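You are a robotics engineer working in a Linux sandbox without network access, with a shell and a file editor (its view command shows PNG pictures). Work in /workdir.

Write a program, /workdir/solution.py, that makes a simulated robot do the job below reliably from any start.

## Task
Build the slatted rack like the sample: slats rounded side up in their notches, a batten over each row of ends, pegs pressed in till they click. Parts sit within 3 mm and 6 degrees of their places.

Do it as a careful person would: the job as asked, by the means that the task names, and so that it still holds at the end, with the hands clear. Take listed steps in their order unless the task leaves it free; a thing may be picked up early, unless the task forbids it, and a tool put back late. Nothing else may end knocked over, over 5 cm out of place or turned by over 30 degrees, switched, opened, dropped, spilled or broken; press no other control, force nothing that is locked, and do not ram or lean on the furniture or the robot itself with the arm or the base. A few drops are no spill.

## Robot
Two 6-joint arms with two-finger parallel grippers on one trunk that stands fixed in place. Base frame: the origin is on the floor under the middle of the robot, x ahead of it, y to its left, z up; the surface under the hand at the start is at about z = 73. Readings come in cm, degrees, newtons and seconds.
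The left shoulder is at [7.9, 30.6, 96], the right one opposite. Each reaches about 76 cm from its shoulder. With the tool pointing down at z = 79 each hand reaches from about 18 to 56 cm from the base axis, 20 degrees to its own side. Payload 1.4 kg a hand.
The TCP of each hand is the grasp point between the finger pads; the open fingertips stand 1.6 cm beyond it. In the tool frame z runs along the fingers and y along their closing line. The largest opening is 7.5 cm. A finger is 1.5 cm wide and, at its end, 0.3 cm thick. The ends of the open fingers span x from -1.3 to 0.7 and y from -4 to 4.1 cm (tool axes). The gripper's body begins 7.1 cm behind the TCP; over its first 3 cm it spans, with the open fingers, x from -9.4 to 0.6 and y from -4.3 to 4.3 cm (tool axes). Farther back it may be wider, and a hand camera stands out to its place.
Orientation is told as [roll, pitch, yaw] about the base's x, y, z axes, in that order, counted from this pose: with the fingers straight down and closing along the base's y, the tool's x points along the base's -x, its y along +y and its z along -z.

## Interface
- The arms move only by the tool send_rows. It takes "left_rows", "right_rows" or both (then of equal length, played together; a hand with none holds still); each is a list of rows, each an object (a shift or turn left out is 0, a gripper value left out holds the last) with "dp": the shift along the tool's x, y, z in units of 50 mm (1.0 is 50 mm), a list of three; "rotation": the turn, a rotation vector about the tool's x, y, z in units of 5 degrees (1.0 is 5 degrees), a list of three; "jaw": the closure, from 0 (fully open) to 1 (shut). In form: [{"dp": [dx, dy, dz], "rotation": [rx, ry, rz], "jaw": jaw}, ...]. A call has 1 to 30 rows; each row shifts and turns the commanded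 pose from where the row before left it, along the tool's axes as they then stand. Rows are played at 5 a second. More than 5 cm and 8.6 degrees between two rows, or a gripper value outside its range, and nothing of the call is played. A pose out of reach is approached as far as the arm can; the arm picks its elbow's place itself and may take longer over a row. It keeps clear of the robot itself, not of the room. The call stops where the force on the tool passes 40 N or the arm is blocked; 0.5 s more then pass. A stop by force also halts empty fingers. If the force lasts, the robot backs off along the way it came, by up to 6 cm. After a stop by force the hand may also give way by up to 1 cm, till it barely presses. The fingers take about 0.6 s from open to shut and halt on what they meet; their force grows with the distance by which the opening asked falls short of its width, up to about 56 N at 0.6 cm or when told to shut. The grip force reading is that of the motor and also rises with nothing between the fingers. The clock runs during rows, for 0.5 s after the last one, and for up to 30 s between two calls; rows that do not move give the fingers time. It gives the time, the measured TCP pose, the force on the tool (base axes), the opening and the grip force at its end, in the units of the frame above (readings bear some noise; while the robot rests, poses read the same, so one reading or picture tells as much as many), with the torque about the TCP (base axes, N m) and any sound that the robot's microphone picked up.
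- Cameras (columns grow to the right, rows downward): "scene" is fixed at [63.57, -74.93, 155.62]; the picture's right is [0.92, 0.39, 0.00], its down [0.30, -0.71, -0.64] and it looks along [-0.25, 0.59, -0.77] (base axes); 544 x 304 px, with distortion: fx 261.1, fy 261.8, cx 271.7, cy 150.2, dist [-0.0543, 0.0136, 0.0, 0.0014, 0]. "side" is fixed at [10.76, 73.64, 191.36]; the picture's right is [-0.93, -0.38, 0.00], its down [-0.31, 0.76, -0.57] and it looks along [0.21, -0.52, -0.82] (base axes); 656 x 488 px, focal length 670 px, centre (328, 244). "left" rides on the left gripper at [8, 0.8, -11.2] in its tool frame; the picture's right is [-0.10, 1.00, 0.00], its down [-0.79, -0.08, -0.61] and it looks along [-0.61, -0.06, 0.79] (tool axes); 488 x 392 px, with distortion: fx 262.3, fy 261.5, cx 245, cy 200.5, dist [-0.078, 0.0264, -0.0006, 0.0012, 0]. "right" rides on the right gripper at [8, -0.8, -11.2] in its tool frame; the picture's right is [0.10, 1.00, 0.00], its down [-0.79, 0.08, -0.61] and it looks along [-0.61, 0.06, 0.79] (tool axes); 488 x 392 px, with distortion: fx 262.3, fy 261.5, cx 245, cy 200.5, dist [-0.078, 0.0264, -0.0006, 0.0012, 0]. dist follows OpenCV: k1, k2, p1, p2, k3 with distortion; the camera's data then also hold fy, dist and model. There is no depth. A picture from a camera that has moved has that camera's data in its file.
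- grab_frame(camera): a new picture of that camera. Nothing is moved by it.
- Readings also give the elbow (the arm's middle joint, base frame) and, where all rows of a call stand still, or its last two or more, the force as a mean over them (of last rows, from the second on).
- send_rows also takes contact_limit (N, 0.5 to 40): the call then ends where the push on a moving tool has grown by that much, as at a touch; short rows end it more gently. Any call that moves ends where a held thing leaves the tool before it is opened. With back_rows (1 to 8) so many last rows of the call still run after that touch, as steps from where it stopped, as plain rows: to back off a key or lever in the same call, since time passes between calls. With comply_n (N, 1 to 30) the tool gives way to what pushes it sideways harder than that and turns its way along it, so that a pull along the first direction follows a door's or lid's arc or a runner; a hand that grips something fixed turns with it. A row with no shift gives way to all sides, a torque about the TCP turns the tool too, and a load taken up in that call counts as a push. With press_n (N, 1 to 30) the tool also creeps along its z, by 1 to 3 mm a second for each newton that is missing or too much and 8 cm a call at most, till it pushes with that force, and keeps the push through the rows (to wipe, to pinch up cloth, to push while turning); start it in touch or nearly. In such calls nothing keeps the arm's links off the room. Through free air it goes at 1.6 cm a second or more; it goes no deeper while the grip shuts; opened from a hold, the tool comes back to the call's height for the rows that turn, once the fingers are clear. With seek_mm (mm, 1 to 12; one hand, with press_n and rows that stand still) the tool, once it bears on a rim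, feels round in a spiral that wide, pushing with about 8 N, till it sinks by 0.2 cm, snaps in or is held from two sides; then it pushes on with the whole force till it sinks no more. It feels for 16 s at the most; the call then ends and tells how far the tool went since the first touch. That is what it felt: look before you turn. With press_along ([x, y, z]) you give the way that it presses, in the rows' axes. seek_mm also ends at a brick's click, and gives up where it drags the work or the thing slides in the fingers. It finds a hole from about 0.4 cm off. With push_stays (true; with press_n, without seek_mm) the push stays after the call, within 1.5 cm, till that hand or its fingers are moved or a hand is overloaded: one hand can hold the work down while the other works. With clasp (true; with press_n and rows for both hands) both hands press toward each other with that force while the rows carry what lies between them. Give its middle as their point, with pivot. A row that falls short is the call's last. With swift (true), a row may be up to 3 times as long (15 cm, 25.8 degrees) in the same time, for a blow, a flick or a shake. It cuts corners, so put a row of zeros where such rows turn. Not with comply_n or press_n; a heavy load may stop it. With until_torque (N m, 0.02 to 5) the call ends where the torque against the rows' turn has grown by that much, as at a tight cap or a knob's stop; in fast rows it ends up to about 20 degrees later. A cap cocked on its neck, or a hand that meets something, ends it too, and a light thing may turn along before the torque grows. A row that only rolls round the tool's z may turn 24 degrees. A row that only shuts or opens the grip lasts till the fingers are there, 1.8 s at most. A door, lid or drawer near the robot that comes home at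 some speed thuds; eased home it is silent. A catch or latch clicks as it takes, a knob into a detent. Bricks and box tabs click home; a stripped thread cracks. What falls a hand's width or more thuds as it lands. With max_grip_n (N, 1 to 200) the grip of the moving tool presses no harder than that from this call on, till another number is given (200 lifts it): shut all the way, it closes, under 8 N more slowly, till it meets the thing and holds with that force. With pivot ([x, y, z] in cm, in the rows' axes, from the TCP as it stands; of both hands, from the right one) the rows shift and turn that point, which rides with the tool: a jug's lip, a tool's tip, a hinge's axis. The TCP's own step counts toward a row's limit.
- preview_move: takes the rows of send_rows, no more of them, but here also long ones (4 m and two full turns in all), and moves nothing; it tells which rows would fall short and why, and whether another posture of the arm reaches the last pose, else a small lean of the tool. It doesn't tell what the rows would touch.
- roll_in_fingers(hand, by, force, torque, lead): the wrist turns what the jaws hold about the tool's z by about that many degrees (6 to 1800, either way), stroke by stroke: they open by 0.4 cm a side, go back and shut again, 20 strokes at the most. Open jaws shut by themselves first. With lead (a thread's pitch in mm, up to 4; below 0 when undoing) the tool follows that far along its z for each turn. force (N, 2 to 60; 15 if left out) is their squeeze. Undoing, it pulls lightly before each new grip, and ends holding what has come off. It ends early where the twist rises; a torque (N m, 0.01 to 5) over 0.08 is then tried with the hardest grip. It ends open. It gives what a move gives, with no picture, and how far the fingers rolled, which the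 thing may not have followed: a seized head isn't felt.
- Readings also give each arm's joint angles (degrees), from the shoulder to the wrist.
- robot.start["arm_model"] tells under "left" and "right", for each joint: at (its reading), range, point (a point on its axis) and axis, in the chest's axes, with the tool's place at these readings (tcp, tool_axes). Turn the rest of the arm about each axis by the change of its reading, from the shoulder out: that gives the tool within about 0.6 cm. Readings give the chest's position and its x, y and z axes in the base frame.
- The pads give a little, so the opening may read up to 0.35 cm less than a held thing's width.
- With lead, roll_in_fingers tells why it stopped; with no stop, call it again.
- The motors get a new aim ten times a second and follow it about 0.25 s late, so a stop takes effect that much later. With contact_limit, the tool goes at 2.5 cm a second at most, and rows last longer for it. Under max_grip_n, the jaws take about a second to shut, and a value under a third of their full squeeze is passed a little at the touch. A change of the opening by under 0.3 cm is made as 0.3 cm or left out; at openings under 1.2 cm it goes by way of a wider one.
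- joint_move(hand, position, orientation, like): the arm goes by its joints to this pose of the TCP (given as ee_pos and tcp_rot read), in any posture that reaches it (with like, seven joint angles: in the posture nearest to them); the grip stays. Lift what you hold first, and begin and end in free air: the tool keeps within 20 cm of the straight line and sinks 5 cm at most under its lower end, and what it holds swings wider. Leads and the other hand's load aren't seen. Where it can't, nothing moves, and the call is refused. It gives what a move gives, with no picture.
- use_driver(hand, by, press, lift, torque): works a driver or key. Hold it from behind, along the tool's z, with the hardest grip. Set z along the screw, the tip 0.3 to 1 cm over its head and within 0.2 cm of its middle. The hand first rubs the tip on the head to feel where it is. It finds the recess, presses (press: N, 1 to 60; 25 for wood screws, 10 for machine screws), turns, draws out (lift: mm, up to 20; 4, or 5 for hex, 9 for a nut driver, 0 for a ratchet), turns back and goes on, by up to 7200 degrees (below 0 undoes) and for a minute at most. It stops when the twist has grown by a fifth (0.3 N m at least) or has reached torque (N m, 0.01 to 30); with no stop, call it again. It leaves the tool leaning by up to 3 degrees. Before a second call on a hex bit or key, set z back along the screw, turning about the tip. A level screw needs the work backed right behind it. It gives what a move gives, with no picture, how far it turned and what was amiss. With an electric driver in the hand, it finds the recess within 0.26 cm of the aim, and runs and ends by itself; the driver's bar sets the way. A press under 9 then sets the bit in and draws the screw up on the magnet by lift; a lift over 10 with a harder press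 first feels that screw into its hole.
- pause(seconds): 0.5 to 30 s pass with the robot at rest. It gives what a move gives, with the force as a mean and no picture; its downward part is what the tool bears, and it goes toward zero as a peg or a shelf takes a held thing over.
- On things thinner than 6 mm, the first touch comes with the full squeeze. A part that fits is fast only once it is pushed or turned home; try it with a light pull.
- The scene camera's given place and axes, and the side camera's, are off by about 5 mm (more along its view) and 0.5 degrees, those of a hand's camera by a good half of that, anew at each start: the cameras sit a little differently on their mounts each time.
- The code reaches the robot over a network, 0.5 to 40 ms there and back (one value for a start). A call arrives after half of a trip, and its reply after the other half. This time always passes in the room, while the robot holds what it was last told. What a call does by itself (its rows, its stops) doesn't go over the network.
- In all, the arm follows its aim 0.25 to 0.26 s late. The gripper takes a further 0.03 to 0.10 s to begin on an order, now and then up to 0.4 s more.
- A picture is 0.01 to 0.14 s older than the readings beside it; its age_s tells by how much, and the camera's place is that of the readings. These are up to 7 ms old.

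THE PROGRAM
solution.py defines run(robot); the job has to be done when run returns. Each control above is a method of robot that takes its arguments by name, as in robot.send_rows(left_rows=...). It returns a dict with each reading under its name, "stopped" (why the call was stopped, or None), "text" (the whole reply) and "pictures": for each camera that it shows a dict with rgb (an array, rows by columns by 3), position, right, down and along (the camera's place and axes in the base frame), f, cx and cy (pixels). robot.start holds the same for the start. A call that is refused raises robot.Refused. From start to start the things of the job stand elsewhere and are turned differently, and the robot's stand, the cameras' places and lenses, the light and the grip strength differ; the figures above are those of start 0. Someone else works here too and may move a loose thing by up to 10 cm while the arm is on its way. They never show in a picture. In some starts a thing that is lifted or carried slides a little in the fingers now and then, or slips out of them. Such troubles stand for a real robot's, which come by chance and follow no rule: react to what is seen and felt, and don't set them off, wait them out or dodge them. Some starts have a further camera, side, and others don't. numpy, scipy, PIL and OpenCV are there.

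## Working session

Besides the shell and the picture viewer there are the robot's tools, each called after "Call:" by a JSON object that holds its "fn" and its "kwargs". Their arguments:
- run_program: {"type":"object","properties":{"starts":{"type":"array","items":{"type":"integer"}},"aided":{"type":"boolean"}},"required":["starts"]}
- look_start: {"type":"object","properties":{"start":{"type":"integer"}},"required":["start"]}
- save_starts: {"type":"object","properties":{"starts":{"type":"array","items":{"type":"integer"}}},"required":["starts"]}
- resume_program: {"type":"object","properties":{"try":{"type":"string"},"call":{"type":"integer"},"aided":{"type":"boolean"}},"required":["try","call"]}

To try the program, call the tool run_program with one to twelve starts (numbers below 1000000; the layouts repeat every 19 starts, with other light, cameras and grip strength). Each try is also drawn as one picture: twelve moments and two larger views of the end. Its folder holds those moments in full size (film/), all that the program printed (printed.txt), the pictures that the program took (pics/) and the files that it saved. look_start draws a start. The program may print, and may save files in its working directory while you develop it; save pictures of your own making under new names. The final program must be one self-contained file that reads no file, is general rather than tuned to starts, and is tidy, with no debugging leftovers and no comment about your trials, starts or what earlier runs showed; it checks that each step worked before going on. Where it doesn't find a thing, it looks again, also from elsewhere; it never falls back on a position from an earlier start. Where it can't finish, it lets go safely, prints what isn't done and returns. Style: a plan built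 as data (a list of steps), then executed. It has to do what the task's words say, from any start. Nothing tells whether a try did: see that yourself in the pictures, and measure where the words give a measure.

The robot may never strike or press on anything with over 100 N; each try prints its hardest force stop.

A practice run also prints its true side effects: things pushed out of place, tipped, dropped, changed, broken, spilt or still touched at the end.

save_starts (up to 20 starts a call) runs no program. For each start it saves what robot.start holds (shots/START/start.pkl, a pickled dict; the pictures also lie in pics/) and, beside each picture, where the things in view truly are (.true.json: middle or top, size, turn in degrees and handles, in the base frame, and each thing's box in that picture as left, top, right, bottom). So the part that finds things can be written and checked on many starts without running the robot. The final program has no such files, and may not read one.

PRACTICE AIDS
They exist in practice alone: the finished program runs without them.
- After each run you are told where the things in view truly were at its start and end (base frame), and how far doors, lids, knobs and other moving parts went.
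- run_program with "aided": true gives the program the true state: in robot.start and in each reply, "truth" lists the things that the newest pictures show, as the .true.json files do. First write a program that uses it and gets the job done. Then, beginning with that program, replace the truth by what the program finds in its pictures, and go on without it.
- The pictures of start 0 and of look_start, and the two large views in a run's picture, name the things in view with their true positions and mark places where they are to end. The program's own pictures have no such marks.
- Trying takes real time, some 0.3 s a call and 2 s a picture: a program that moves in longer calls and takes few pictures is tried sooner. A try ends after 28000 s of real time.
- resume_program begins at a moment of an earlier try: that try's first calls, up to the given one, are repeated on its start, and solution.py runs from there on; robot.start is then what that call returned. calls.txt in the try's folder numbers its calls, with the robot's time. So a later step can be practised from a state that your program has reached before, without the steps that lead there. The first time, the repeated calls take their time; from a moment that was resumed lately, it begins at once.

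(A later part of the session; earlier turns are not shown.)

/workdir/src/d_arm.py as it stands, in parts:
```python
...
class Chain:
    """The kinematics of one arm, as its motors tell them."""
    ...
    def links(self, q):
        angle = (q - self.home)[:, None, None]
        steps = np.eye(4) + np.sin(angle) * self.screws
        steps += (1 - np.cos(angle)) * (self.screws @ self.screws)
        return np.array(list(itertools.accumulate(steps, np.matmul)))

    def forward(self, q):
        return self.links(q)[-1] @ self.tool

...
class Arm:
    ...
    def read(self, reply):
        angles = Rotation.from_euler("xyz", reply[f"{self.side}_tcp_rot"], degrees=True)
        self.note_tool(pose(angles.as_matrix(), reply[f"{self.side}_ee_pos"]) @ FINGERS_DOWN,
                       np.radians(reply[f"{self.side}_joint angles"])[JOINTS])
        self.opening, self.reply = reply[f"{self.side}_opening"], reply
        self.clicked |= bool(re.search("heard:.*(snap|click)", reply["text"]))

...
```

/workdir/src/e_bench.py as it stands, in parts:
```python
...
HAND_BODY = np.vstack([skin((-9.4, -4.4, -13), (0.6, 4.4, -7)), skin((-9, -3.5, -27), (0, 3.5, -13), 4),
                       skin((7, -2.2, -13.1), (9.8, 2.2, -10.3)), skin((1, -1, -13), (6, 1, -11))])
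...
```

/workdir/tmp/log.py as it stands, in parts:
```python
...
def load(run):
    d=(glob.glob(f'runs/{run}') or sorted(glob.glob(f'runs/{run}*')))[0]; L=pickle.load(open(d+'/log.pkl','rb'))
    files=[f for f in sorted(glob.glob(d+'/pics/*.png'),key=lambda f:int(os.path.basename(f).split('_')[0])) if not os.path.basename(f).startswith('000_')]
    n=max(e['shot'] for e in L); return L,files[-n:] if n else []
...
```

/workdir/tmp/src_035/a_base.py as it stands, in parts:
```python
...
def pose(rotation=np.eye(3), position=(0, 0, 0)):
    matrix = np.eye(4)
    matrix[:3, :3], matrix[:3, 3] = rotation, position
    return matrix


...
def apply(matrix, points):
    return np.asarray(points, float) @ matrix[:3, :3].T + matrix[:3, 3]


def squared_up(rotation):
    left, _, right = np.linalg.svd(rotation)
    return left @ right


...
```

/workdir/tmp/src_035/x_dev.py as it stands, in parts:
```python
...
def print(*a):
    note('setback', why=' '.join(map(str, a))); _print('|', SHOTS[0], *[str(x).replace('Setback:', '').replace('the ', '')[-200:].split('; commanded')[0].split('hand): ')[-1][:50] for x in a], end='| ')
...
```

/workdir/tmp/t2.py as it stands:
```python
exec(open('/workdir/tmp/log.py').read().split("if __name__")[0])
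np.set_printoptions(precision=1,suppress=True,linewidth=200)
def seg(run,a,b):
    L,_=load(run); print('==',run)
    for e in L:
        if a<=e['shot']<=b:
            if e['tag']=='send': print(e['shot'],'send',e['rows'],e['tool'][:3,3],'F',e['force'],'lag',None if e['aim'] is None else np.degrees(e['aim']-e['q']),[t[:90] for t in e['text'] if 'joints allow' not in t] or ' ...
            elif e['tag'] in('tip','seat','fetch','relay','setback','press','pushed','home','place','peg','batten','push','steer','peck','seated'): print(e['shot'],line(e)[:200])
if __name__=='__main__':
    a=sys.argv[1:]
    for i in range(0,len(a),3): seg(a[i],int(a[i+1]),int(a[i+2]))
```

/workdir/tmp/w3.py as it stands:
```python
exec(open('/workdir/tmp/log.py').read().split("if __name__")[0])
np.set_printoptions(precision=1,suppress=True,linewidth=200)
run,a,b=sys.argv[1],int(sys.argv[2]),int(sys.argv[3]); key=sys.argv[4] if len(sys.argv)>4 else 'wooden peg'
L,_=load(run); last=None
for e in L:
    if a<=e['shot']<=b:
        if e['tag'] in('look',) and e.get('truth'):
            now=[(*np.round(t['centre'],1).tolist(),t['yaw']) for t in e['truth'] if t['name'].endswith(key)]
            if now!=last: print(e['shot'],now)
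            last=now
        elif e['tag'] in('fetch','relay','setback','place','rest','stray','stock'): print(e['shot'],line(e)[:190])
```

View /workdir/tmp/a.png

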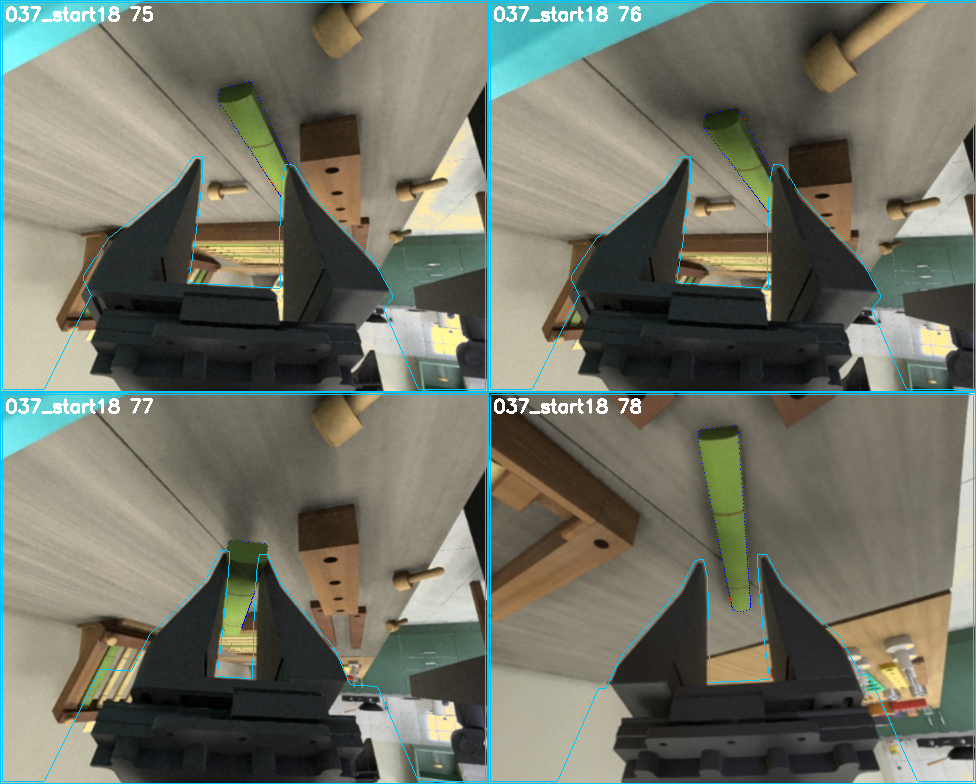

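```bash
cd /workdir && python tmp/w3.py 037_start17 98 140 | cut -c1-200 | head -50;  python tmp/t2.py 037_start17 132 133 | cut -c1-200 | head -20
```

```text
98 [(23.0, -32.6, 78.2, -158.0), (23.3, -26.8, 73.9, 40.0), (24.0, -21.7, 73.7, 70.0), (21.2, -2.5, 73.7, -40.0)]
99 [(37.1, -7.6, 81.3, -93.0), (23.3, -26.8, 73.9, 40.0), (24.0, -21.7, 73.7, 70.0), (21.2, -2.5, 73.7, -40.0)]
100 [(37.0, -7.0, 79.7, -93.0), (23.3, -26.8, 73.9, 40.0), (24.0, -21.7, 73.7, 70.0), (21.2, -2.5, 73.7, -40.0)]
101 [(32.9, 0.9, 85.3, -157.0), (23.3, -26.8, 73.9, 40.0), (24.0, -21.7, 73.7, 70.0), (21.2, -2.5, 73.7, -40.0)]
102 [(29.6, -35.8, 96.8, -179.0), (23.3, -26.8, 73.9, 40.0), (24.0, -21.7, 73.7, 70.0), (21.2, -2.5, 73.7, -40.0)]
103 [(29.5, -35.9, 96.8, -179.0), (23.3, -26.8, 73.9, 40.0), (24.0, -21.7, 73.7, 70.0), (21.2, -2.5, 73.7, -40.0)]
105 setback why=Setback: stopped in row 30 (right hand): the held thing left the tool; the commanded pose is now the measured one
106 [(42.2, -19.7, 75.1, 127.0), (23.3, -26.8, 73.9, 40.0), (24.0, -21.7, 73.7, 70.0), (21.2, -2.5, 73.7, -40.0)]
125 stock
125 place name=set_peg near right peg
126 relay side=right cost=7.04 direct=None yaw=0 lean=10 skew=0 at=[22.41, -23.45, 73.42] to=[28.0, 10.0, 74.0] heading=90.0
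129 rest top=8.73 aside=[(np.float64(-1.8), np.float64(0.02)), (np.float64(13.2), np.float64(0.01))] at=[22.25, -23.16, 73.78]
130 [(42.2, -19.7, 75.1, 127.0), (23.3, -26.8, 73.9, 40.0), (24.1, -21.6, 78.2, 66.0), (21.2, -2.5, 73.7, -40.0)]
130 fetch side=left cost=7.02 least=0.65 along=-0.45 yaw=180 lean=-39 at=[28.07, 10.04, 74.45]
131 [(42.2, -19.7, 75.1, 127.0), (23.3, -26.8, 73.9, 40.0), (29.9, 12.0, 73.7, 16.0), (21.2, -2.5, 73.7, -40.0)]
133 rest top=7.7 aside=[(np.float64(9.5), np.float64(0.65)), (np.float64(10.2), np.float64(0.52))] at=[29.43, 10.01, 74.35]
133 setback why=Setback: the left arm does not reach
133 setback why=Setback: the left arm does not reach
133 setback why=Setback: the left arm does not reach
133 setback why=Setback: the left arm does not reach
133 setback why=Setback: the left arm does not reach
133 setback why=Setback: the left arm does not reach
133 setback why=Setback: the left arm does not reach
133 setback why=Setback: the left arm does not reach
133 setback why=Setback: the left arm does not reach
133 setback why=Setback: the left arm does not reach
133 setback why=Not done: set_peg (near right peg), press_peg (near right peg), set_peg (near left peg), press_peg (near left peg), draw_rack_near (rack), set_peg (far right peg), press_peg (far
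== 037_start17
132 send 5 [29.   9.1 78.4] F [-4.7, 1.2, 4.3] lag [-0.8  0.8 -0.  -1.5 -0.2  0.8] 
133 send 10 [29.   9.7 76.4] F [-1.3, -2.3, 2.5] lag [-0.4  0.3  0.2 -3.3  1.1  0.8] 
133 send 10 [29.   9.7 76.1] F [-0.5, -0.2, 0.3] lag [ 0.8 -1.   0.2 -2.5  0.9  0.6] 
133 send 8 [29.1  9.7 76.1] F [-3.7, 2.8, 1.1] lag [ 0.8  0.1 -0.3 -3.2  1.  -0.1] 
133 send 8 [29.2  9.7 76.1] F [-3.6, 1.8, 0.4] lag [ 0.3 -1.3 -0.3 -3.5  1.1  0.9] 
133 send 12 [29.2  9.5 76.1] F [-5.4, 3.8, 3.7] lag [ 0.7  1.1  0.1 -5.4  1.2  0.9] ['the left forearm leant on something, up to 9 N']
133 send 3 [29.4  9.4 75.9] F [-3.3, 3.7, 3.5] lag [ 0.7  1.   0.3 -4.9  1.1  0.8] ['the left forearm leant on something, up to 6 N']
133 setback why=Setback: the left arm does not reach
133 setback why=Setback: the left arm does not reach
133 setback why=Setback: the left arm does not reach
133 setback why=Setback: the left arm does not reach
133 setback why=Setback: the left arm does not reach
133 setback why=Setback: the left arm does not reach
133 setback why=Setback: the left arm does not reach
133 setback why=Setback: the left arm does not reach
133 setback why=Setback: the left arm does not reach
133 setback why=Setback: the left arm does not reach
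133 setback why=Not done: set_peg (near right peg), press_peg (near right peg), set_peg (near left peg), press_peg (near left peg), draw_rack_near (rack), set_peg (far right peg), press_peg (far right
```

```bash
cd /workdir && tail -32 runs/037_start17/calls.txt | cut -c1-260; python - <<'EOF'
exec(open('/workdir/tmp/log.py').read().split("if __name__")[0])
np.set_printoptions(precision=1,suppress=True,linewidth=200)
L,_=load('037_start17')
st=L[0]['start']; print(st['arm_model']['left']['range'])
for e in L:
    if e['tag']=='send' and e['shot']>=131: print(e['shot'],np.degrees(e['q']),e['tool'][:3,3],e['tool'][:3,2],e['tool'][:3,0])
print([np.degrees(v[:6]) for e in L if e['tag']=='stock' for v in e['errors']][:2])
EOF
grep -l "forearm\|upper arm\|elbow leant" runs/03*/calls.txt
```

```text
361 647.9 s send_rows
362 648.0 s grab_frame
363 652.4 s send_rows
364 652.5 s grab_frame
365 653.5 s send_rows
366 653.6 s grab_frame
367 655.6 s send_rows
368 657.1 s send_rows
369 658.7 s send_rows
370 661.0 s send_rows
371 661.0 s grab_frame
372 668.6 s send_rows
373 669.5 s send_rows
374 671.4 s send_rows
375 672.5 s send_rows
376 673.8 s send_rows
377 676.2 s send_rows
378 681.9 s send_rows
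379 685.5 s send_rows
380 685.5 s grab_frame
381 690.4 s send_rows
382 690.4 s grab_frame
383 692.1 s send_rows
384 692.1 s grab_frame
385 694.7 s send_rows
386 697.3 s send_rows
387 699.4 s send_rows
388 701.6 s send_rows
389 704.5 s send_rows
390 706.0 s send_rows
391 708.3 s send_rows
392 709.1 s joint_move
[[-148.0, 173.0], [-88.0, 118.0], [0.0, 0.0], [2.0, 175.0], [-88.0, 88.0], [2.0, 178.0], [-118.0, 118.0]]
131 [ 56.8  58.6  78.9  76.3 109.  -32.2] [28.1  9.2 79.9] [ 0.   0.6 -0.8] [-0.   0.8  0.6]
132 [ 52.6  66.1  68.2  82.3 105.  -27.3] [29.   9.1 78.4] [-0.1  0.6 -0.8] [-0.1  0.8  0.6]
133 [ 51.8  69.6  67.5  81.  104.8 -27.3] [29.   9.7 76.4] [-0.2  0.6 -0.8] [-0.1  0.7  0.7]
133 [ 52.2  69.3  68.4  79.9 105.3 -27. ] [29.   9.7 76.1] [-0.1  0.6 -0.8] [-0.1  0.7  0.7]
133 [ 52.2  69.6  68.   80.3 105.4 -27.4] [29.1  9.7 76.1] [-0.1  0.6 -0.8] [-0.1  0.7  0.7]
133 [ 51.9  69.6  67.8  80.3 105.5 -27.3] [29.2  9.7 76.1] [-0.1  0.6 -0.8] [-0.1  0.7  0.7]
133 [ 52.1  70.2  66.8  80.9 105.5 -27.2] [29.2  9.5 76.1] [-0.1  0.6 -0.8] [-0.1  0.7  0.7]
133 [ 52.2  70.3  66.6  80.4 105.6 -27.1] [29.4  9.4 75.9] [-0.1  0.6 -0.8] [-0.1  0.7  0.7]
[array([ 0.2, -1.1,  1.2,  1.7,  2.4,  3. ]), array([ 0.8, -1.4,  0.6,  0.6,  0.7,  5.8])]
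```

```bash
cd /workdir && python - <<'EOF'
exec(open('/workdir/tmp/log.py').read().split("if __name__")[0])
np.set_printoptions(precision=1,suppress=True,linewidth=200)
L,_=load('037_start17')
st=L[0]['start']; chest = pose(squared_up(np.array(st["chest axes"]).T), st["chest position"]); c=Chain(st['arm_model']['left'],chest)
e=[e for e in L if e['tag']=='send'][-2]; q=e['q']; links=c.links(q)
print(np.array([apply(links[i],c.points[i]) for i in range(6)])); T=e['tool']; print(T)
print('body low',apply(T,HAND_BODY)[apply(T,HAND_BODY)[:,2].argmin()])
for t in e['truth']: print(t['name'],t['centre'],t['yaw']) if t['centre'][0]<45 else 0
print(e['text'])
import glob
for r in sorted(glob.glob('runs/03[3-7]*')):
    try: L=pickle.load(open(r+'/log.pkl','rb'))
    except Exception: continue
    for e in L:
        if e['tag']=='send' and any('leant' in t for t in e['text']): print(r,e['shot'],e['side'],np.degrees(e['q']),e['tool'][:3,3],e['tool'][:3,2],[t[:60] for t in e['text'] if 'leant' in t])
EOF
ls runs/037_start17/film
```

```text
[[  6.   30.   91.9]
 [  7.2  28.4  96. ]
 [ 22.5   8.8 104.9]
 [ 35.4  -7.9  91.1]
 [ 34.5  -6.7  82.8]
 [ 32.1  -2.   82.6]]
[[-0.1  1.  -0.1 29.2]
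 [ 0.7  0.2  0.6  9.5]
 [ 0.7 -0.  -0.8 76.1]
 [ 0.   0.   0.   1. ]]
body low [35.7 -1.1 75.1]
dark batten [37.4, 8.7, 76.6] -91.0
wooden peg [42.2, -19.7, 75.1] 127.0
wooden peg [23.3, -26.8, 73.9] 40.0
wooden peg [30.0, 12.0, 73.7] 15.0
wooden peg [21.2, -2.5, 73.7] -40.0
["left joints allow a turn about the tool's z of: [90.0, -150.0]", 'the left forearm leant on something, up to 9 N']
runs/037_start17 133 left [ 52.1  70.2  66.8  80.9 105.5 -27.2] [29.2  9.5 76.1] [-0.1  0.6 -0.8] ['the left forearm leant on something, up to 9 N']
runs/037_start17 133 left [ 52.2  70.3  66.6  80.4 105.6 -27.1] [29.4  9.4 75.9] [-0.1  0.6 -0.8] ['the left forearm leant on something, up to 6 N']
00_0s.png
01_26s.png
02_61s.png
03_109s.png
04_138s.png
05_175s.png
06_227s.png
07_284s.png
08_351s.png
09_461s.png
10_573s.png
11_709s.png
```

```bash
cd /workdir && cat tmp/stock.py | head -60; cat tmp/dry.py; cat tmp/ed.py
```

```text
"""python tmp/stock.py RUN [all]: redoes list_loose_parts on the logged lookouts of stocks and compares with the truth"""
exec(open('/workdir/tmp/log.py').read().split("if __name__")[0])
from multiprocessing import Pool
def stocks(run):
    L,files=load(run); out=[]; last=0
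    for i,e in enumerate(L):
        if e['tag']!='stock': continue
        j=max([k for k in range(i) if L[k]['tag'] in('setback','place','start','stock')])
        views={}
        for f in L[j:i]:
            if f['tag']=='fit' and f['kind']=='frame' and tuple(f['doubt'])[0]==.4: views[f['number']]=f
        for f in L[j:i]:
            if f['tag']=='fit' and f['kind']!='frame' and f['number'] in views: views[f['number']]=dict(f,kind='frame')
        tr={}
        for f in L[j:i]:
            if f['tag']=='look' and f.get('truth'):
                for t in f['truth']: tr[t['name'],tuple(t['centre'])]=t
        out.append((e,views,list(tr.values())))
    return out,files
def bench_of(e):
    b=Bench.__new__(Bench); th=[Thing(*t) for t in e['things']]; b.frame=th[0]; b.site=b.frame.pose; b.table=e['table']; b.loose=[]; b.built={}; b.clicked=set(); b.mirages=[]
    for t in th[1:]:
        w=inverse(b.frame.pose)@t.pose
        p=[p for p in PLACES if p.kind==t.kind and norm(p.pose[:3,3]-w[:3,3])<1.5]
        if p: b.built[p[0]]=w
    return b
def one(run):
    out,files=stocks(run); res=[]
    for e,views,tr in (out if len(sys.argv)>2 else out[:1]):
        b=bench_of(e); sights=[view_of(f,files) for f in views.values()]; log=[]
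        globals()['note']=lambda tag,**k: log.append(k)
        t0=time.time(); list_loose_parts(b,sights); truth=true_things(tr); txt=''
        A=b.frame.pose@inverse([t for t in truth if t.kind=='frame'][0].pose)
        for t in truth: t.pose=A@t.pose
        def true(k): return any(t.kind==k['kind'] and norm(t.centre[:2]-(k['x'],k['y']))<3.2 for t in truth)
        for t in truth:
            if t.kind!='frame' and not any(s.kind==t.kind and norm(s.centre[:2]-t.centre[:2])<3.2 for s in b.things()): txt+=f' MISS {t.kind}{t.centre[:2]}'
        for s in b.loose:
            if not any(s.kind==t.kind and norm(s.centre[:2]-t.centre[:2])<3.2 for t in truth): txt+=f' FALSE {s.kind}{s.centre[:2]}'
        res.append((run,e['shot'],txt,[(k['kind'],true(k),k['likelihood'],k['score'],k['x'],k['y']) for k in log],time.time()-t0))
    return res
if __name__=='__main__':
    R=sum(Pool(2).map(one,[d.split('/')[1] for d in sorted(glob.glob(f'runs/{sys.argv[1]}*'))]),[])
    for r in R:
        if r[2]: print(r[0],r[1],r[2])
    print('time',np.mean([r[4] for r in R]))
    for kind in ('batten','green slat','pale slat','peg'):
        for ok in(True,False):
            v=sorted([(c[2]*(.5+c[3]),c[2],c[3],c[4],c[5],r[0].split('start')[1]) for r in R for c in r[3] if c[0]==kind and c[1]==ok],reverse=not ok)
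            print(kind,ok,len(v),' '.join(f'{m:.2f}({l:.2f},{s:.2f}|{n}:{x:.0f},{y:.0f})' for m,l,s,x,y,n in v[:5]))
"""python tmp/dry.py [starts]: runs the plan without the robot, on true places"""
exec(open('/workdir/tmp/log.py').read().split("if __name__")[0])
from multiprocessing import Pool
import traceback
class R:
    class Refused(Exception): pass
    def __init__(s,st): s.start=st
    def grab_frame(s,camera): return s.start
OUT=[]
def note(tag,**k):
    if tag in('fetch','relay','push','press','home'): OUT.append((tag,k))
def reach(self,goals,pace,opening=None,touching=False):
    assert all(g is not None for g in goals); self.q=goals[-1]; self.aim=self.q; self.drive=0
    if opening is not None: self.opening=opening
Arm.reach=reach
Arm.look=lambda s:None
def _grip(s,o): s.opening=o if o else s.width
Arm.grip=_grip
_pick=pick
def pick(b,arm,t,g): arm.width=g.width-.1; _pick(b,arm,t,g)
def _gbj(s,T): s.q=s.aim=s.chain.solve(T,s.q)[0]
Arm.go_by_joints=_gbj
Arm.back_off=lambda s,h:_gbj(s,s.parking)
rest_peg=see_frame=lambda *a,**k:None
see_loose=lambda *a:(None,None)
slat_roll=lambda *a:0
peg_rest=lambda *a:0
see_load=see_built=lambda *a,**k:True
seek_frame=lambda b,*a:b.frame
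def watch(b,arm): return inverse(b.frame.pose)@arm.tool@arm.load.pose
def sinks_in(b,arm): return True
def bear_down(b,arm,force): arm.clicked|=force>24.5; return 2
def see_peg(*a): return 1
def one(s):
    OUT.clear(); t0=time.time()
    st=pickle.load(open(f'shots/{s}/start.pkl','rb')); b=Bench(R(st)); tr={}
    for f in glob.glob(f'shots/{s}/pics/*.true.json'):
        for t in json.load(open(f))['things']: tr[(t['name'],tuple(t['centre']))]=t
    things=true_things(tr.values())
    b.frame=[t for t in things if t.kind=='frame'][0]; b.site=b.frame.pose
    rng=np.random.default_rng(s+SEED)
    b.loose=[b.lying(t.kind,*t.centre[:2],heading(t.pose) if t.kind!='peg' else rng.uniform(0,360)) for t in things if t.kind!='frame']
    for t in b.loose: t.score=1
    b.outline=ConvexHull(np.vstack([apply(t.pose,t.shape.corners) for t in b.things()])[:,:2]).equations
    if 1<=s<=12 and s!=2:
        c=([e for e in load(f'027_start{s}')[0] if e['tag']=='stock'][0]['clutter']==0).astype(np.uint8)
        b.clutter=(cv2.distanceTransform(1-c,cv2.DIST_L2,3)-cv2.distanceTransform(c,cv2.DIST_L2,3))*.5
    for a in b.arms:
        a.go_by_joints(a.parking)
        for L in sum(LOOKOUTS,[]): assert np.degrees(a.joints_for(sided(a,*L))[3])<76,(L,np.degrees(a.joints_for(sided(a,*L))))
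    txt=f'{s} ({len(b.loose)}):'; fails=0
    while steps_left(b) and fails<3:
        action,place=steps_left(b)[0]; n=len(OUT)
        if action.__name__=='press_peg': b.arms[0].width=b.arms[1].width=1.7
        try: action(b,place); b.arms[0].tried=[]; b.arms[1].tried=[]
        except Setback as e:
            txt+=f' !!{place.name}: {e}!!'; fails+=1; clear_hands(b)
        for tag,k in OUT[n:]:
            if tag=='fetch' and place.kind=='peg': txt+=f" {k['side'][0]}{k['lean']}/{k['cost']:.0f}"
            if tag=='relay': txt+=f" [{k['side'][0]}{k['lean']},{k['skew']}/{k['cost']:.0f}]"
            if tag=='push': txt+=f" ({k['length']:.0f})" if k['cost']<15 else f" ({k['length']:.0f}/{k['cost']:.0f})"
            if tag=='press': txt+=f" P{k['lean']}"
            if tag=='home': txt+=f":{k['most']}q{k['q3']:.0f}"
    return txt+f' {time.time()-t0:.0f}s'
SEED=int(os.environ.get('SEED',0))
if __name__=='__main__':
    for t in Pool(2).imap(one,[int(a) for a in sys.argv[1:]] or range(19)): print(t,flush=True)
def edit(p,*pairs):
    p='/workdir/src/'+p+'.py'; s=open(p).read()
    for a,b in pairs:
        assert s.count(a)>=1,(p,a[:60]); s=s.replace(a,b)
    open(p,'w').write(s)
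def between(p,a,b,new):
    p='/workdir/src/'+p+'.py'; s=open(p).read(); i=s.index(a); j=s.index(b,i) if b else len(s); open(p,'w').write(s[:i]+new+s[j:])
```

```bash
cd /workdir && python tmp/t2.py 037_start17 98 105 | cut -c1-200 | head -60
```

```text
== 037_start17
98 send 30 [ 30.9 -26.2  84. ] F [1.1, -0.8, -0.2] lag [ 24.3   1.3  11.  -44.8 -25.3 -40.5] 
98 send 30 [35.7 -9.5 83.4] F [0.6, -0.7, 1.5] lag [ 0.5  0.5  0.1 -0.3 -0.4 -0.3] 
98 send 1 [35.7 -9.5 83.4] F [-0.3, -0.1, 0.6] lag [ 0.5  0.5  0.1 -0.3 -0.4 -0.3] 
99 steer miss=[[0.1, -0.63, 1.6]]
99 send 8 [35.6 -8.9 81.7] F [-0.1, 0.3, 1.8] lag [ 0.4  0.7  0.  -0.1  0.3  0.2] 
100 steer miss=[[-0.0, 0.12, -0.09]]
100 send 5 [35.6 -9.  81.7] F [-1.3, 0.9, -0.2] lag [-0.2 -0.6 -0.7  0.5 -0.4 -0.1] 
100 send 8 [36.  -8.8 81.2] F [0.6, 0.2, 3.8] lag [-0.1  1.4  0.1  0.5  0.4 -0.1] 
100 send 2 [36.  -8.9 81.2] F [0.4, 0.2, 5.0] lag [0.  1.3 0.6 2.4 2.2 0.1] 
100 tip force=3 at=[-0.6, -0.18, 0.13]
100 send 20 [35.9 -8.9 83.8] F [0.1, 0.1, -1.3] lag [-0.  -0.5 -0.9  1.   0.1  0.2] 
100 send 30 [32.5  0.2 87.6] F [-0.7, -3.0, -0.9] lag [ 1.4  1.2 -2.6  2.5  2.5  3.4] 
100 send 4 [32.2  0.6 87.9] F [-0.9, -2.9, -0.3] lag [ 0.3  0.9 -1.2  0.8  0.5  0.6] 
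101 batten miss=[[0.64, 0.09, 0.01], [-1.78, -0.0, 0.04]]
101 push side=left cost=0.4 yaw=0 lean=8 point=[-11.24, 11.6, 3.59] way=[1.0, 0.0, 0.0] length=1.53
101 send 18 [ 28.9 -36.1  99.2] F [2.0, 0.0, 1.1] lag [ 0.1 -0.  -0.2  0.7 -0.2  0.2] 
101 send 12 [32.4 20.2 80.7] F [0.4, 0.3, 1.4] lag [ 0.5  0.9  0.2 -0.5  0.4  0.2] 
102 send 11 [32.4 19.9 78.2] F [0.7, 1.4, 0.2] lag [ 0.4  0.5  0.8 -1.2 -0.3 -0.2] 
102 send 3 [32.6 20.1 78.3] F [0.9, -0.5, -1.3] lag [ 0.  -0.7  0.7 -1.   0.2  0.4] 
102 send 10 [34.2 20.  78.2] F [-1.9, -0.1, 0.9] lag [-0.2  1.  -0.6 -1.1 -0.2 -0.2] 
102 send 7 [33.5 20.1 80.6] F [-0.1, 0.7, -0.7] lag [ 0.4 -0.7 -0.3 -0.  -0.   0.3] 
102 send 7 [37.9  8.  88.9] F [-4.0, 2.8, -1.2] lag [ 0.4  0.6 -0.6 -0.  -0.3 -0.3] 
103 batten miss=[[0.08, 0.04, 0.02], [-0.57, 0.03, 0.01]]
103 push side=left cost=0.4 yaw=0 lean=8 point=[-10.28, 11.6, 3.56] way=[1.0, 0.0, 0.0] length=0.49
103 send 7 [33.6 19.9 80.9] F [1.6, -1.4, -0.7] lag [-0.2 -0.5  0.5 -0.6  0.1  0.2] 
104 send 12 [33.4 20.2 78.1] F [-2.3, -0.2, 0.7] lag [-0.1  0.8  0.1 -0.4 -0.4 -0. ] 
104 send 2 [33.4 20.1 78.1] F [-1.8, 1.8, 1.1] lag [ 0.4  0.7 -0.5 -0.2  0.1  0.5] 
104 send 5 [34.4 19.9 78.3] F [-1.7, 0.4, 0.3] lag [-0.3  0.8 -0.2 -1.1 -0.3 -0.1] 
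104 send 7 [33.9 20.1 80.6] F [1.1, -0.5, -1.1] lag [ 0.3 -0.7 -0.2 -0.2  0.1  0.1] 
104 send 7 [38.1  8.2 89. ] F [-2.5, 2.0, -1.3] lag [ 0.4  1.  -0.8  0.2 -0.5 -0.2] 
105 batten miss=[[-0.03, 0.06, 0.02], [-0.31, 0.06, 0.01]]
105 send 15 [29.2 36.  99.2] F [1.6, 0.2, 1.1] lag [-0.4 -0.6  0.7  0.1 -0.5 -0.2] 
105 send 30 [ 37.5 -13.3  85.1] F [-0.4, 0.1, -0.1] lag None ['heard: thud', 'stopped in row 30 (right hand): the held thing left the tool; the commanded pose is now th']
105 setback why=Setback: stopped in row 30 (right hand): the held thing left the tool; the commanded pose is now the measured one
105 send 3 [ 37.5 -13.3  85.1] F [-0.4, -0.5, 0.3] lag None 
105 send 18 [ 29.  -36.   99.2] F [-1.8, 0.0, -2.3] lag [-0.1 -0.3 -0.7  0.3  0.5  0.7] 
105 send 2 [29.2 36.1 99.1] F [-0.2, -0.8, -1.2] lag [-0.2 -0.4  1.   0.1 -0.3 -0.1] 
105 send 5 [ 27.2 -42.   95. ] F [-0.7, 2.0, -0.2] lag [-0.4  0.7  0.2 -0.1  0.4 -0.3] 
```

```bash
cd /workdir && python tmp/log.py 037_start17 list 105 125 spotted | cut -c1-150; python tmp/log.py 037_start17 show 106 107 109 110 cols=2
```

```text
115 spotted kind=peg at=[19.2, -2.0, 74.0] likelihood=0.852455198764801 score=0.98
115 spotted kind=peg at=[22.4, -23.4, 74.0] likelihood=0.6038809418678284 score=0.71
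115 spotted kind=peg at=[30.4, -69.2, 74.0] likelihood=0.5927872061729431 score=0.42
115 spotted kind=peg at=[26.2, -14.6, 74.0] likelihood=0.5861524343490601 score=0.27
115 spotted kind=peg at=[40.8, -20.2, 74.0] likelihood=0.5502714514732361 score=0.85
115 spotted kind=peg at=[48.2, -49.6, 74.0] likelihood=0.5268183350563049 score=0.1
115 spotted kind=peg at=[57.8, -69.0, 74.0] likelihood=0.5145032405853271 score=0.33
115 spotted kind=peg at=[28.8, -29.0, 74.0] likelihood=0.5003513693809509 score=0.21
115 spotted kind=peg at=[45.0, -69.2, 74.0] likelihood=0.4937025010585785 score=0.28
115 spotted kind=peg at=[37.76, -7.95, 77.0] likelihood=0.4559292495250702 score=0.22
115 spotted kind=peg at=[38.96, 24.05, 77.0] likelihood=0.4471999704837799 score=0.25
115 spotted kind=peg at=[51.76, 23.85, 77.0] likelihood=0.4415590763092041 score=0.21
115 spotted kind=peg at=[55.56, 9.25, 78.11] likelihood=0.426527202129364 score=0.24
125 spotted kind=peg at=[22.4, -23.6, 74.0] likelihood=0.8560203313827515 score=0.59
125 spotted kind=peg at=[19.0, -2.0, 74.0] likelihood=0.8284310102462769 score=0.98
125 spotted kind=peg at=[21.2, -28.2, 74.0] likelihood=0.8161165714263916 score=0.79
125 spotted kind=peg at=[26.2, -29.0, 74.0] likelihood=0.541322648525238 score=0.4
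125 spotted kind=peg at=[26.2, -14.2, 74.0] likelihood=0.5360440611839294 score=0.3
125 spotted kind=peg at=[40.8, -20.4, 74.0] likelihood=0.5274783372879028 score=0.07
125 spotted kind=peg at=[58.0, -69.0, 74.0] likelihood=0.49233660101890564 score=0.33
125 spotted kind=peg at=[31.6, -69.0, 74.0] likelihood=0.46961575746536255 score=0.31
125 spotted kind=peg at=[45.0, -69.2, 74.0] likelihood=0.4592859447002411 score=0.28
125 spotted kind=peg at=[37.87, -7.97, 77.0] likelihood=0.47238531708717346 score=0.09
125 spotted kind=peg at=[38.87, 24.23, 77.0] likelihood=0.42124298214912415 score=0.13
125 spotted kind=peg at=[50.27, -8.57, 77.0] likelihood=0.41941365599632263 score=0.14
```

View /workdir/tmp/a.png

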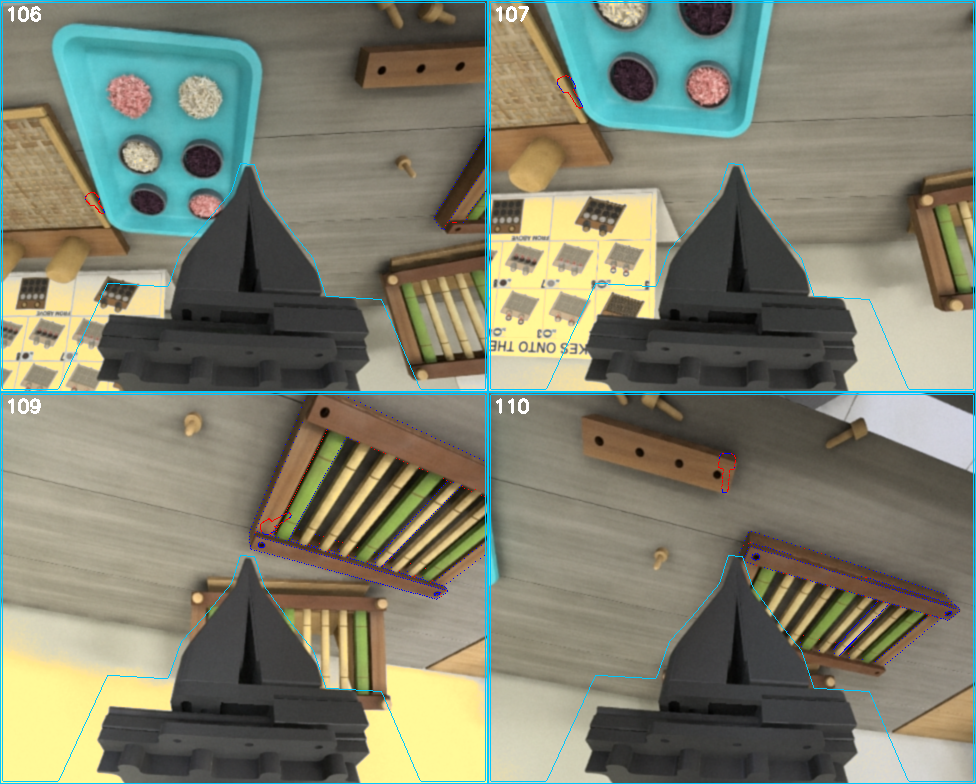

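```bash
cd /workdir && python tmp/t2.py 037_start20 128 131 | cut -c1-190 | head -24; echo; python tmp/t2.py 037_start20 206 211 | cut -c1-190 | tail -42 | head -36
```

```text
== 037_start20
128 batten miss=[[0.05, 0.16, 0.03], [0.12, 0.16, 0.04]]
128 fetch side=right cost=4.8 least=0.8 along=-0.45 yaw=180 lean=-39 at=[30.19, -30.26, 73.88]
128 send 14 [ 30.2 -30.3  79.6] F [1.0, 0.8, -0.8] lag [-0.7 -0.3  0.6 -0.7 -1.  -0.7] 
129 send 21 [ 29.7 -29.5  79. ] F [-1.0, -0.6, 1.2] lag [ 0.2  0.3 -0.2 -0.3  0.3 -0.6] 
130 send 3 [ 30.  -29.   76.5] F [1.0, -1.6, 1.7] lag [-0.   0.5 -0.2 -1.2 -0.5 -0. ] 
131 send 9 [ 30.2 -29.3  75. ] F [-2.1, -0.4, 7.9] lag [-0.2  1.5 -0.3 -2.1  0.4 -0. ] 
131 send 3 [ 30.4 -29.1  75. ] F [-1.6, -0.7, 7.6] lag [ 0.2  1.6 -0.1 -2.3 -0.7 -0.2] 
131 setback why=Setback: the right arm is held back
131 send 24 [ 29.2 -36.   99. ] F [-0.5, 0.8, -0.8] lag [-0.2 -0.6 -0.4  0.2 -0.3  0.3] 
131 send 2 [28.9 36.1 98.9] F [-0.6, -0.6, 0.4] lag [0.1 0.5 0.3 0.4 0.5 0. ] 
131 send 3 [ 27.4 -42.2  94.9] F [1.2, -0.6, 1.0] lag [-0.5  0.4  0.9 -0.3  0.1 -0.7] 

211 send 8 [53.3 16.6 82.8] F [0.8, 0.7, 1.4] lag [-0.2 -0.4  3.2 -2.3 -0.2  0.4] 
211 send 10 [53.5 16.8 83. ] F [2.6, 3.9, -0.2] lag [-0.  -2.2  3.1 -2.5  0.1  0.3] 
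211 send 3 [53.7 16.9 83.7] F [2.3, 1.6, -1.1] lag [-0.1 -2.3  4.4 -3.1 -0.1  0.6] 
211 send 9 [53.5 16.7 81.7] F [1.2, 0.9, 0.9] lag [-0.2 -1.1  3.4 -2.6 -0.7  0.3] 
211 send 3 [53.1 16.7 81.4] F [1.6, 2.2, 0.5] lag [-0.   0.8  2.6  1.3  0.1  0.2] 
211 send 3 [53.  16.6 80.9] F [-3.6, -3.5, 0.5] lag [-0.1  0.3  2.7  1.1  0.2  0.1] 
211 send 1 [53.1 16.6 80.9] F [-1.3, -1.0, 1.2] lag [-0.2  0.2  2.9  1.   0.2  0.1] 
211 tip force=3 at=[-0.22, -0.12, -1.19]
211 send 17 [53.2 16.9 81.5] F [0.3, -0.3, 0.2] lag [ 0.1 -2.6  3.5 -2.8  0.3  0.2] 
211 send 4 [53.5 16.8 82.1] F [3.5, 1.7, -0.1] lag [-0.3 -2.4  4.1 -3.  -0.1  0.6] 
211 send 8 [53.4 17.1 82.1] F [3.0, 2.7, -0.4] lag [ 0.1 -2.2  3.5 -2.3 -0.5  0.1] 
211 send 8 [53.5 16.9 82.2] F [-1.3, -0.5, -0.9] lag [-0.4 -1.9  3.2 -2.1 -0.2  0.3] 
211 send 6 [53.5 16.9 82.3] F [1.4, 2.7, -0.7] lag [ 0.  -1.4  3.  -1.9 -0.1  0.4] 
211 send 7 [53.6 17.1 81.9] F [-2.0, -1.3, 2.2] lag [-0.  -0.   3.  -1.4 -0.5  0.1] 
211 send 2 [53.5 17.  81.9] F [-1.3, 0.2, 1.1] lag [-0.1  0.3  3.1 -0.3 -0.4  0.2] 
211 tip force=2 at=[0.31, 0.45, -0.14]
211 send 3 [53.5 17.  81.8] F [-3.5, -2.7, 2.3] lag [-0.1  1.8  3.6  3.3 -0.5  0.3] 
211 send 3 [53.5 17.  81.8] F [2.6, 3.5, 5.1] lag [-0.   1.4  4.4  2.7 -0.5  0.2] 
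211 send 1 [53.5 17.  81.8] F [1.9, 0.8, 5.3] lag [-0.1  1.5  4.3  2.8 -0.5  0.2] 
211 tip force=5 at=[0.24, 0.39, -0.27]
211 send 3 [53.4 17.  81.7] F [0.0, -0.9, 6.0] lag [-0.   3.5  3.8  4.2 -0.8  0.4] 
211 send 2 [53.4 17.  81.6] F [-2.3, -1.7, 8.7] lag [-0.1  3.3  4.1  4.1 -0.8  0.4] 
211 tip force=9 at=[0.19, 0.38, -0.45]
211 send 3 [53.4 17.  81.6] F [-2.3, -3.0, 7.7] lag [-0.2 -1.3  1.7 -1.5 -0.4  0.3] 
211 send 3 [53.5 17.  81.7] F [0.3, -0.6, 6.4] lag [-0.1 -1.5  2.3 -2.  -0.3  0.3] 
211 send 3 [53.5 17.1 81.8] F [2.1, 2.5, 6.9] lag [-0.1 -1.8  3.2 -2.6 -0.4  0.3] 
211 send 3 [53.5 17.1 81.9] F [0.1, 0.7, 1.4] lag [-0.  -1.5  2.8 -2.3 -0.3  0.3] 
211 send 3 [53.6 17.1 82. ] F [0.1, 0.7, -0.2] lag [-0.1 -1.5  2.8 -2.3 -0.4  0.4] 
211 send 3 [53.7 17.2 82.6] F [2.3, 1.6, 0.4] lag [-0.2 -1.4  3.7 -2.7 -0.3  0.4] 
211 send 1 [53.7 17.2 82.6] F [0.7, 1.3, 0.3] lag [-0.1 -1.3  3.3 -2.3 -0.3  0.4] 
211 tip force=0 at=[0.48, 0.75, 0.55]
211 setback why=Setback: the peg has left the batten's hole
211 send 30 [54.3  9.1 84.8] F [2.0, 0.8, 0.2] lag [-18.3  -0.3  20.8   2.1 -24.7  61.3] 
211 send 30 [55.8 -2.9 79.1] F [0.0, 0.7, 0.1] lag [-0.5 -1.1  2.5 -1.7 -1.1  0.7] 
211 send 1 [55.8 -3.  79.1] F [6.4, 1.1, -1.1] lag [-0.4 -1.1  2.4 -1.8 -0.8  0.4] 
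211 send 6 [56.2 -2.9 76.4] F [-2.2, 0.1, 0.6] lag [-0.2  0.3  2.2 -2.4 -0.8 -0.2] 
```

```bash
cd /workdir && python tmp/w3.py 037_start20 196 262 | cut -c1-200 | sed 's/np.float64//g' | head -60;  python tmp/t2.py 037_start20 222 223 245 246 2>/dev/null | cut -c1-190 | head -16
```

```text
196 [(36.8, 19.8, 76.4, -156.0), (43.6, -37.2, 73.9, 29.0), (32.6, -12.5, 76.4, -98.0), (44.2, -20.3, 77.9, 177.0)]
197 [(36.8, 19.8, 76.4, -156.0), (43.6, -37.2, 73.9, 29.0), (32.6, -12.5, 76.4, -98.0), (50.1, -14.4, 81.6, -50.0)]
198 [(36.8, 19.8, 76.4, -156.0), (43.6, -37.2, 73.9, 29.0), (32.6, -12.5, 76.4, -98.0), (50.0, -14.4, 80.0, -50.0)]
199 [(36.8, 19.8, 76.4, -156.0), (43.6, -37.2, 73.9, 29.0), (32.6, -12.5, 76.4, -98.0), (50.2, -14.5, 79.9, -50.0)]
199 place name=set_peg far left peg
200 [(36.8, 19.8, 76.4, -156.0), (43.6, -37.2, 73.9, 29.0), (32.7, -12.5, 76.4, -98.0), (49.7, -14.7, 76.4, -51.0)]
200 relay side=right cost=19.03 direct=None yaw=0 lean=-10 skew=0 at=[41.98, -38.76, 73.81] to=[44.0, -22.0, 74.03] heading=120.0
203 rest top=-2.6 aside=[((-0.0), (0.46)), ((0.5), (0.44))] at=[41.48, -38.57, 73.71]
204 [(36.8, 19.8, 76.4, -156.0), (43.8, -37.2, 78.5, 10.0), (32.7, -12.5, 76.4, -98.0), (49.7, -14.7, 76.4, -51.0)]
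204 fetch side=right cost=7.19 least=1.13 along=-0.45 yaw=180 lean=-30 at=[43.69, -22.18, 74.0]
205 [(36.8, 19.8, 76.4, -156.0), (43.7, -20.2, 73.7, 67.0), (32.7, -12.5, 76.4, -98.0), (49.7, -14.7, 76.4, -51.0)]
207 rest top=8.2 aside=[((9.5), (0.36)), ((9.6), (0.33))] at=[43.83, -21.98, 73.78]
208 [(36.8, 19.8, 76.4, -156.0), (44.1, -20.1, 78.1, 64.0), (32.7, -12.5, 76.4, -98.0), (49.7, -14.7, 76.4, -51.0)]
209 [(36.8, 19.8, 76.4, -156.0), (53.9, 16.9, 80.5, -158.0), (32.7, -12.5, 76.4, -98.0), (49.7, -14.7, 76.4, -51.0)]
210 [(36.8, 19.8, 76.4, -156.0), (54.2, 17.8, 80.6, -158.0), (32.7, -12.5, 76.4, -98.0), (49.7, -14.7, 76.4, -51.0)]
211 [(36.8, 19.8, 76.4, -156.0), (54.1, 17.7, 80.5, -158.0), (32.7, -12.5, 76.4, -98.0), (49.7, -14.7, 76.4, -51.0)]
211 setback why=Setback: the peg has left the batten's hole
212 [(36.8, 19.8, 76.4, -156.0), (56.7, 0.1, 73.7, 34.0), (32.7, -12.5, 76.4, -98.0), (49.7, -14.7, 76.4, -51.0)]
221 stock
221 place name=set_peg far left peg
222 relay side=right cost=11.55 direct=None yaw=0 lean=30 skew=0 at=[56.18, -2.06, 74.03] to=[56.0, -2.0, 74.03] heading=0.0
223 setback why=Setback: the right arm is held back
243 stock
243 place name=set_peg far left peg
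244 relay side=left cost=14.67 direct=None yaw=270 lean=25 skew=0 at=[56.02, -1.93, 74.04] to=[40.0, 26.0, 74.03] heading=0.0
246 rest top=12.94 aside=[] at=[56.44, -2.07, 74.02]
246 setback why=Setback: the left arm does not reach
247 [(36.8, 19.8, 76.4, -156.0), (60.5, 8.3, 73.7, 39.0), (32.7, -12.5, 76.4, -98.0), (49.7, -14.7, 76.4, -51.0)]
256 stock
256 place name=set_peg far left peg
257 relay side=left cost=11.92 direct=None yaw=270 lean=25 skew=0 at=[60.07, 5.9, 74.1] to=[40.0, 26.0, 74.03] heading=0.0
259 rest top=10.27 aside=[] at=[60.11, 6.12, 74.12]
260 [(36.8, 19.8, 76.4, -156.0), (60.9, 8.2, 77.5, 38.0), (32.7, -12.5, 76.4, -98.0), (49.7, -14.7, 76.4, -51.0)]
260 fetch side=left cost=5.67 least=1.17 along=-0.45 yaw=0 lean=30 at=[40.25, 26.0, 74.25]
261 [(36.8, 19.8, 76.4, -156.0), (41.9, 26.0, 73.7, -56.0), (32.7, -12.5, 76.4, -98.0), (49.7, -14.7, 76.4, -51.0)]
== 037_start20
222 batten miss=[[-0.0, 0.02, -0.0], [-0.18, 0.02, -0.01]]
222 relay side=right cost=11.55 direct=None yaw=0 lean=30 skew=0 at=[56.18, -2.06, 74.03] to=[56.0, -2.0, 74.03] heading=0.0
222 send 17 [29.2 36.  99.1] F [0.9, 0.0, 0.6] lag [-0.3 -1.4  1.1  0.5 -0.2  0.1] 
222 send 23 [56.8 -2.1 80. ] F [-1.3, 0.3, 0.2] lag [ 0.2 -0.   2.2 -1.5 -0.2  0.3] 
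223 send 15 [56.8 -3.5 79.8] F [0.6, 0.6, 0.4] lag [-0.3 -2.1  5.9 -3.1 -1.  -0.4] 
223 setback why=Setback: the right arm is held back
223 send 20 [ 28.9 -36.   98.8] F [1.7, 0.3, 1.0] lag [-0.4 -0.6  0.6  0.3  0.4  0.2] 
223 send 2 [29.2 36.1 99.1] F [1.2, 0.7, 0.6] lag [ 0.5 -1.4  1.1 -0.1  0.4  0.3] 
223 send 3 [ 26.9 -42.   94.9] F [-0.6, -0.4, 1.0] lag [-0.5  0.9  0.5 -0.4  0.1 -0.6] 
```

```bash
cd /workdir && cat > tmp/w5.py <<'EOF'
exec(open('/workdir/tmp/log.py').read().split("if __name__")[0])
np.set_printoptions(precision=1,suppress=True,linewidth=200)
for run in sys.argv[1:]:
  L,_=load(run); st=L[0]['start']; chest = pose(squared_up(np.array(st["chest axes"]).T), st["chest position"])
  for side in('left','right'):
    c=Chain(st['arm_model'][side],chest); rows=[]
    for i,e in enumerate(L):
        if e['tag']=='reach' and e['side']==side and not e['touching'] and L[i-1]['tag']=='send' and L[i-1]['aim'] is not None:
            s=L[i-1]; rows.append((e['shot'],*(c.forward(s['aim'])[:3,3]-c.forward(s['q'])[:3,3]),np.degrees(s['aim']-s['q'])[2],np.degrees(s['q'][2])))
    rows=np.array(rows); print(run,side)
    print('  '+' | '.join(f"{int(r[0,0])}:{np.median(r[:,1:4],0)} e{np.median(r[:,4]):.1f}" for r in np.array_split(rows,10)))
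EOF
python tmp/w5.py 037_start20 037_start21;  python - <<'EOF'
exec(open('/workdir/tmp/log.py').read().split("if __name__")[0])
np.set_printoptions(precision=1,suppress=True,linewidth=200)
L,_=load('037_start20')
for e in L:
    if e['tag']=='reach' and 208<=e['shot']<=210 or e['tag']=='reach' and e['shot']==222: print(e['shot'],e['side'],np.degrees(e['q']),'lack',np.degrees(e['goal']-e['q']),e['miss'])
EOF
```

```text
037_start20 left
  5:[-0.  -0.  -0.2] e0.0 | 112:[ 0.1 -0.1 -0.1] e-0.2 | 171:[-0.  -0.1 -0. ] e0.3 | 276:[ 0.   0.1 -0.1] e0.4 | 322:[0.1 0.1 0.1] e0.3 | 354:[0.1 0.4 0.3] e0.5 | 392:[ 0.1  0.5 -0.1] e0.9 | 430:[0.3 0.5 0.3] e0.2 | 464:[0.4 0.4 0.5] e-0.5 | 496:[ 0.4  0.4 -0.1] e-0.3
037_start20 right
  0:[ 0.1  0.  -0.1] e0.0 | 34:[-0.   0.1 -0.2] e0.3 | 102:[-0.   0.  -0.2] e0.4 | 149:[-0.1 -0.1 -0.2] e1.2 | 177:[-0.1 -0.1 -0.4] e1.3 | 191:[-0.3 -0.1  0.1] e2.0 | 199:[-0.1 -0.1 -0.5] e2.0 | 211:[-0.1 -0.1 -0. ] e1.3 | 246:[-0.   0.1 -0. ] e0.2 | 407:[-0.2  0.1  0.1] e0.1
037_start21 left
  5:[ 0. -0. -0.] e0.2 | 43:[-0.2 -0.  -0.5] e0.2 | 65:[-0.1  0.1 -0.2] e0.2 | 77:[ 0.  -0.1 -0.2] e-0.2 | 99:[-0.  -0.1  0.1] e0.1 | 133:[ 0.1 -0.  -0.3] e0.1 | 148:[ 0.1  0.1 -0.4] e-0.0 | 194:[-0.1 -0.  -0.3] e0.7 | 278:[-0.2 -0.1 -0.2] e1.0 | 316:[-0.1 -0.1 -0.2] e0.6
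037_start21 right
  0:[-0.2  0.  -0.1] e0.3 | 90:[-0.1 -0.1  0. ] e0.5 | 126:[ 0.  -0.2  0. ] e-0.1 | 161:[ 0.  -0.1 -0. ] e0.1 | 187:[0.1 0.  0.3] e0.3 | 215:[ 0.1  0.  -0.2] e0.4 | 241:[0.1 0.2 0.1] e0.2 | 257:[ 0.1  0.3 -0.2] e0.1 | 287:[ 0.1  0.5 -0.2] e-0.0 | 317:[ 0.1  0.5 -0.3] e0.0
208 right [45.9 70.8 36.1 25.9 94.8  5.2] lack [ 0.1 -2.4  3.3 -2.4  0.1  0.5] [ 0.1 -0.3 -1. ]
209 right [46.2 70.9 39.3 21.  94.4  5.8] lack [-0.2 -1.1  1.6 -0.8  0.1  0.3] [ 0.   0.1 -0.4]
209 right [45.9 70.9 38.7 21.4 94.6  6. ] lack [ 0.1 -1.1  2.2 -1.1 -0.1  0.1] [ 0.2  0.1 -0. ]
209 right [45.9 70.2 39.6 20.9 94.5  6. ] lack [ 0.1 -0.4  1.3 -0.6  0.   0. ] [0.1 0.1 0.3]
209 right [45.8 70.1 38.6 21.2 94.5  6. ] lack [ 0.2 -0.3  2.3 -0.9  0.1  0.1] [0.4 0.4 1. ]
210 right [45.7 69.9 39.4 20.9 94.2  6. ] lack [ 0.3 -0.7  2.5 -1.4  0.1  0.1] [0.3 0.2 0.6]
210 right [46.1 69.6 40.4 20.1 94.4  6.2] lack [-0.2 -0.4  1.4 -0.6 -0.1 -0.1] [0.2 0.2 0.4]
210 right [45.9 69.5 39.9 20.3 94.2  5.7] lack [ 0.  -0.3  1.9 -0.8  0.1  0.4] [0.3 0.3 0.8]
210 right [45.8 69.1 41.  19.7 94.2  6.2] lack [ 0.1  0.1  0.9 -0.2  0.  -0.1] [0.2 0.2 0.7]
222 left [-13.8  -4.7 105.9  70.6  89.3 -16. ] lack [ 0.2 -0.4  0.6 -0.1  0.1 -0. ] [0.2 0.  0.1]
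222 right [30.1 68.1 40.7 44.1 95.  14. ] lack [ 0.1 -0.4  1.6 -0.1 -0.1  0.2] [ 0.6 -0.   0.5]
```

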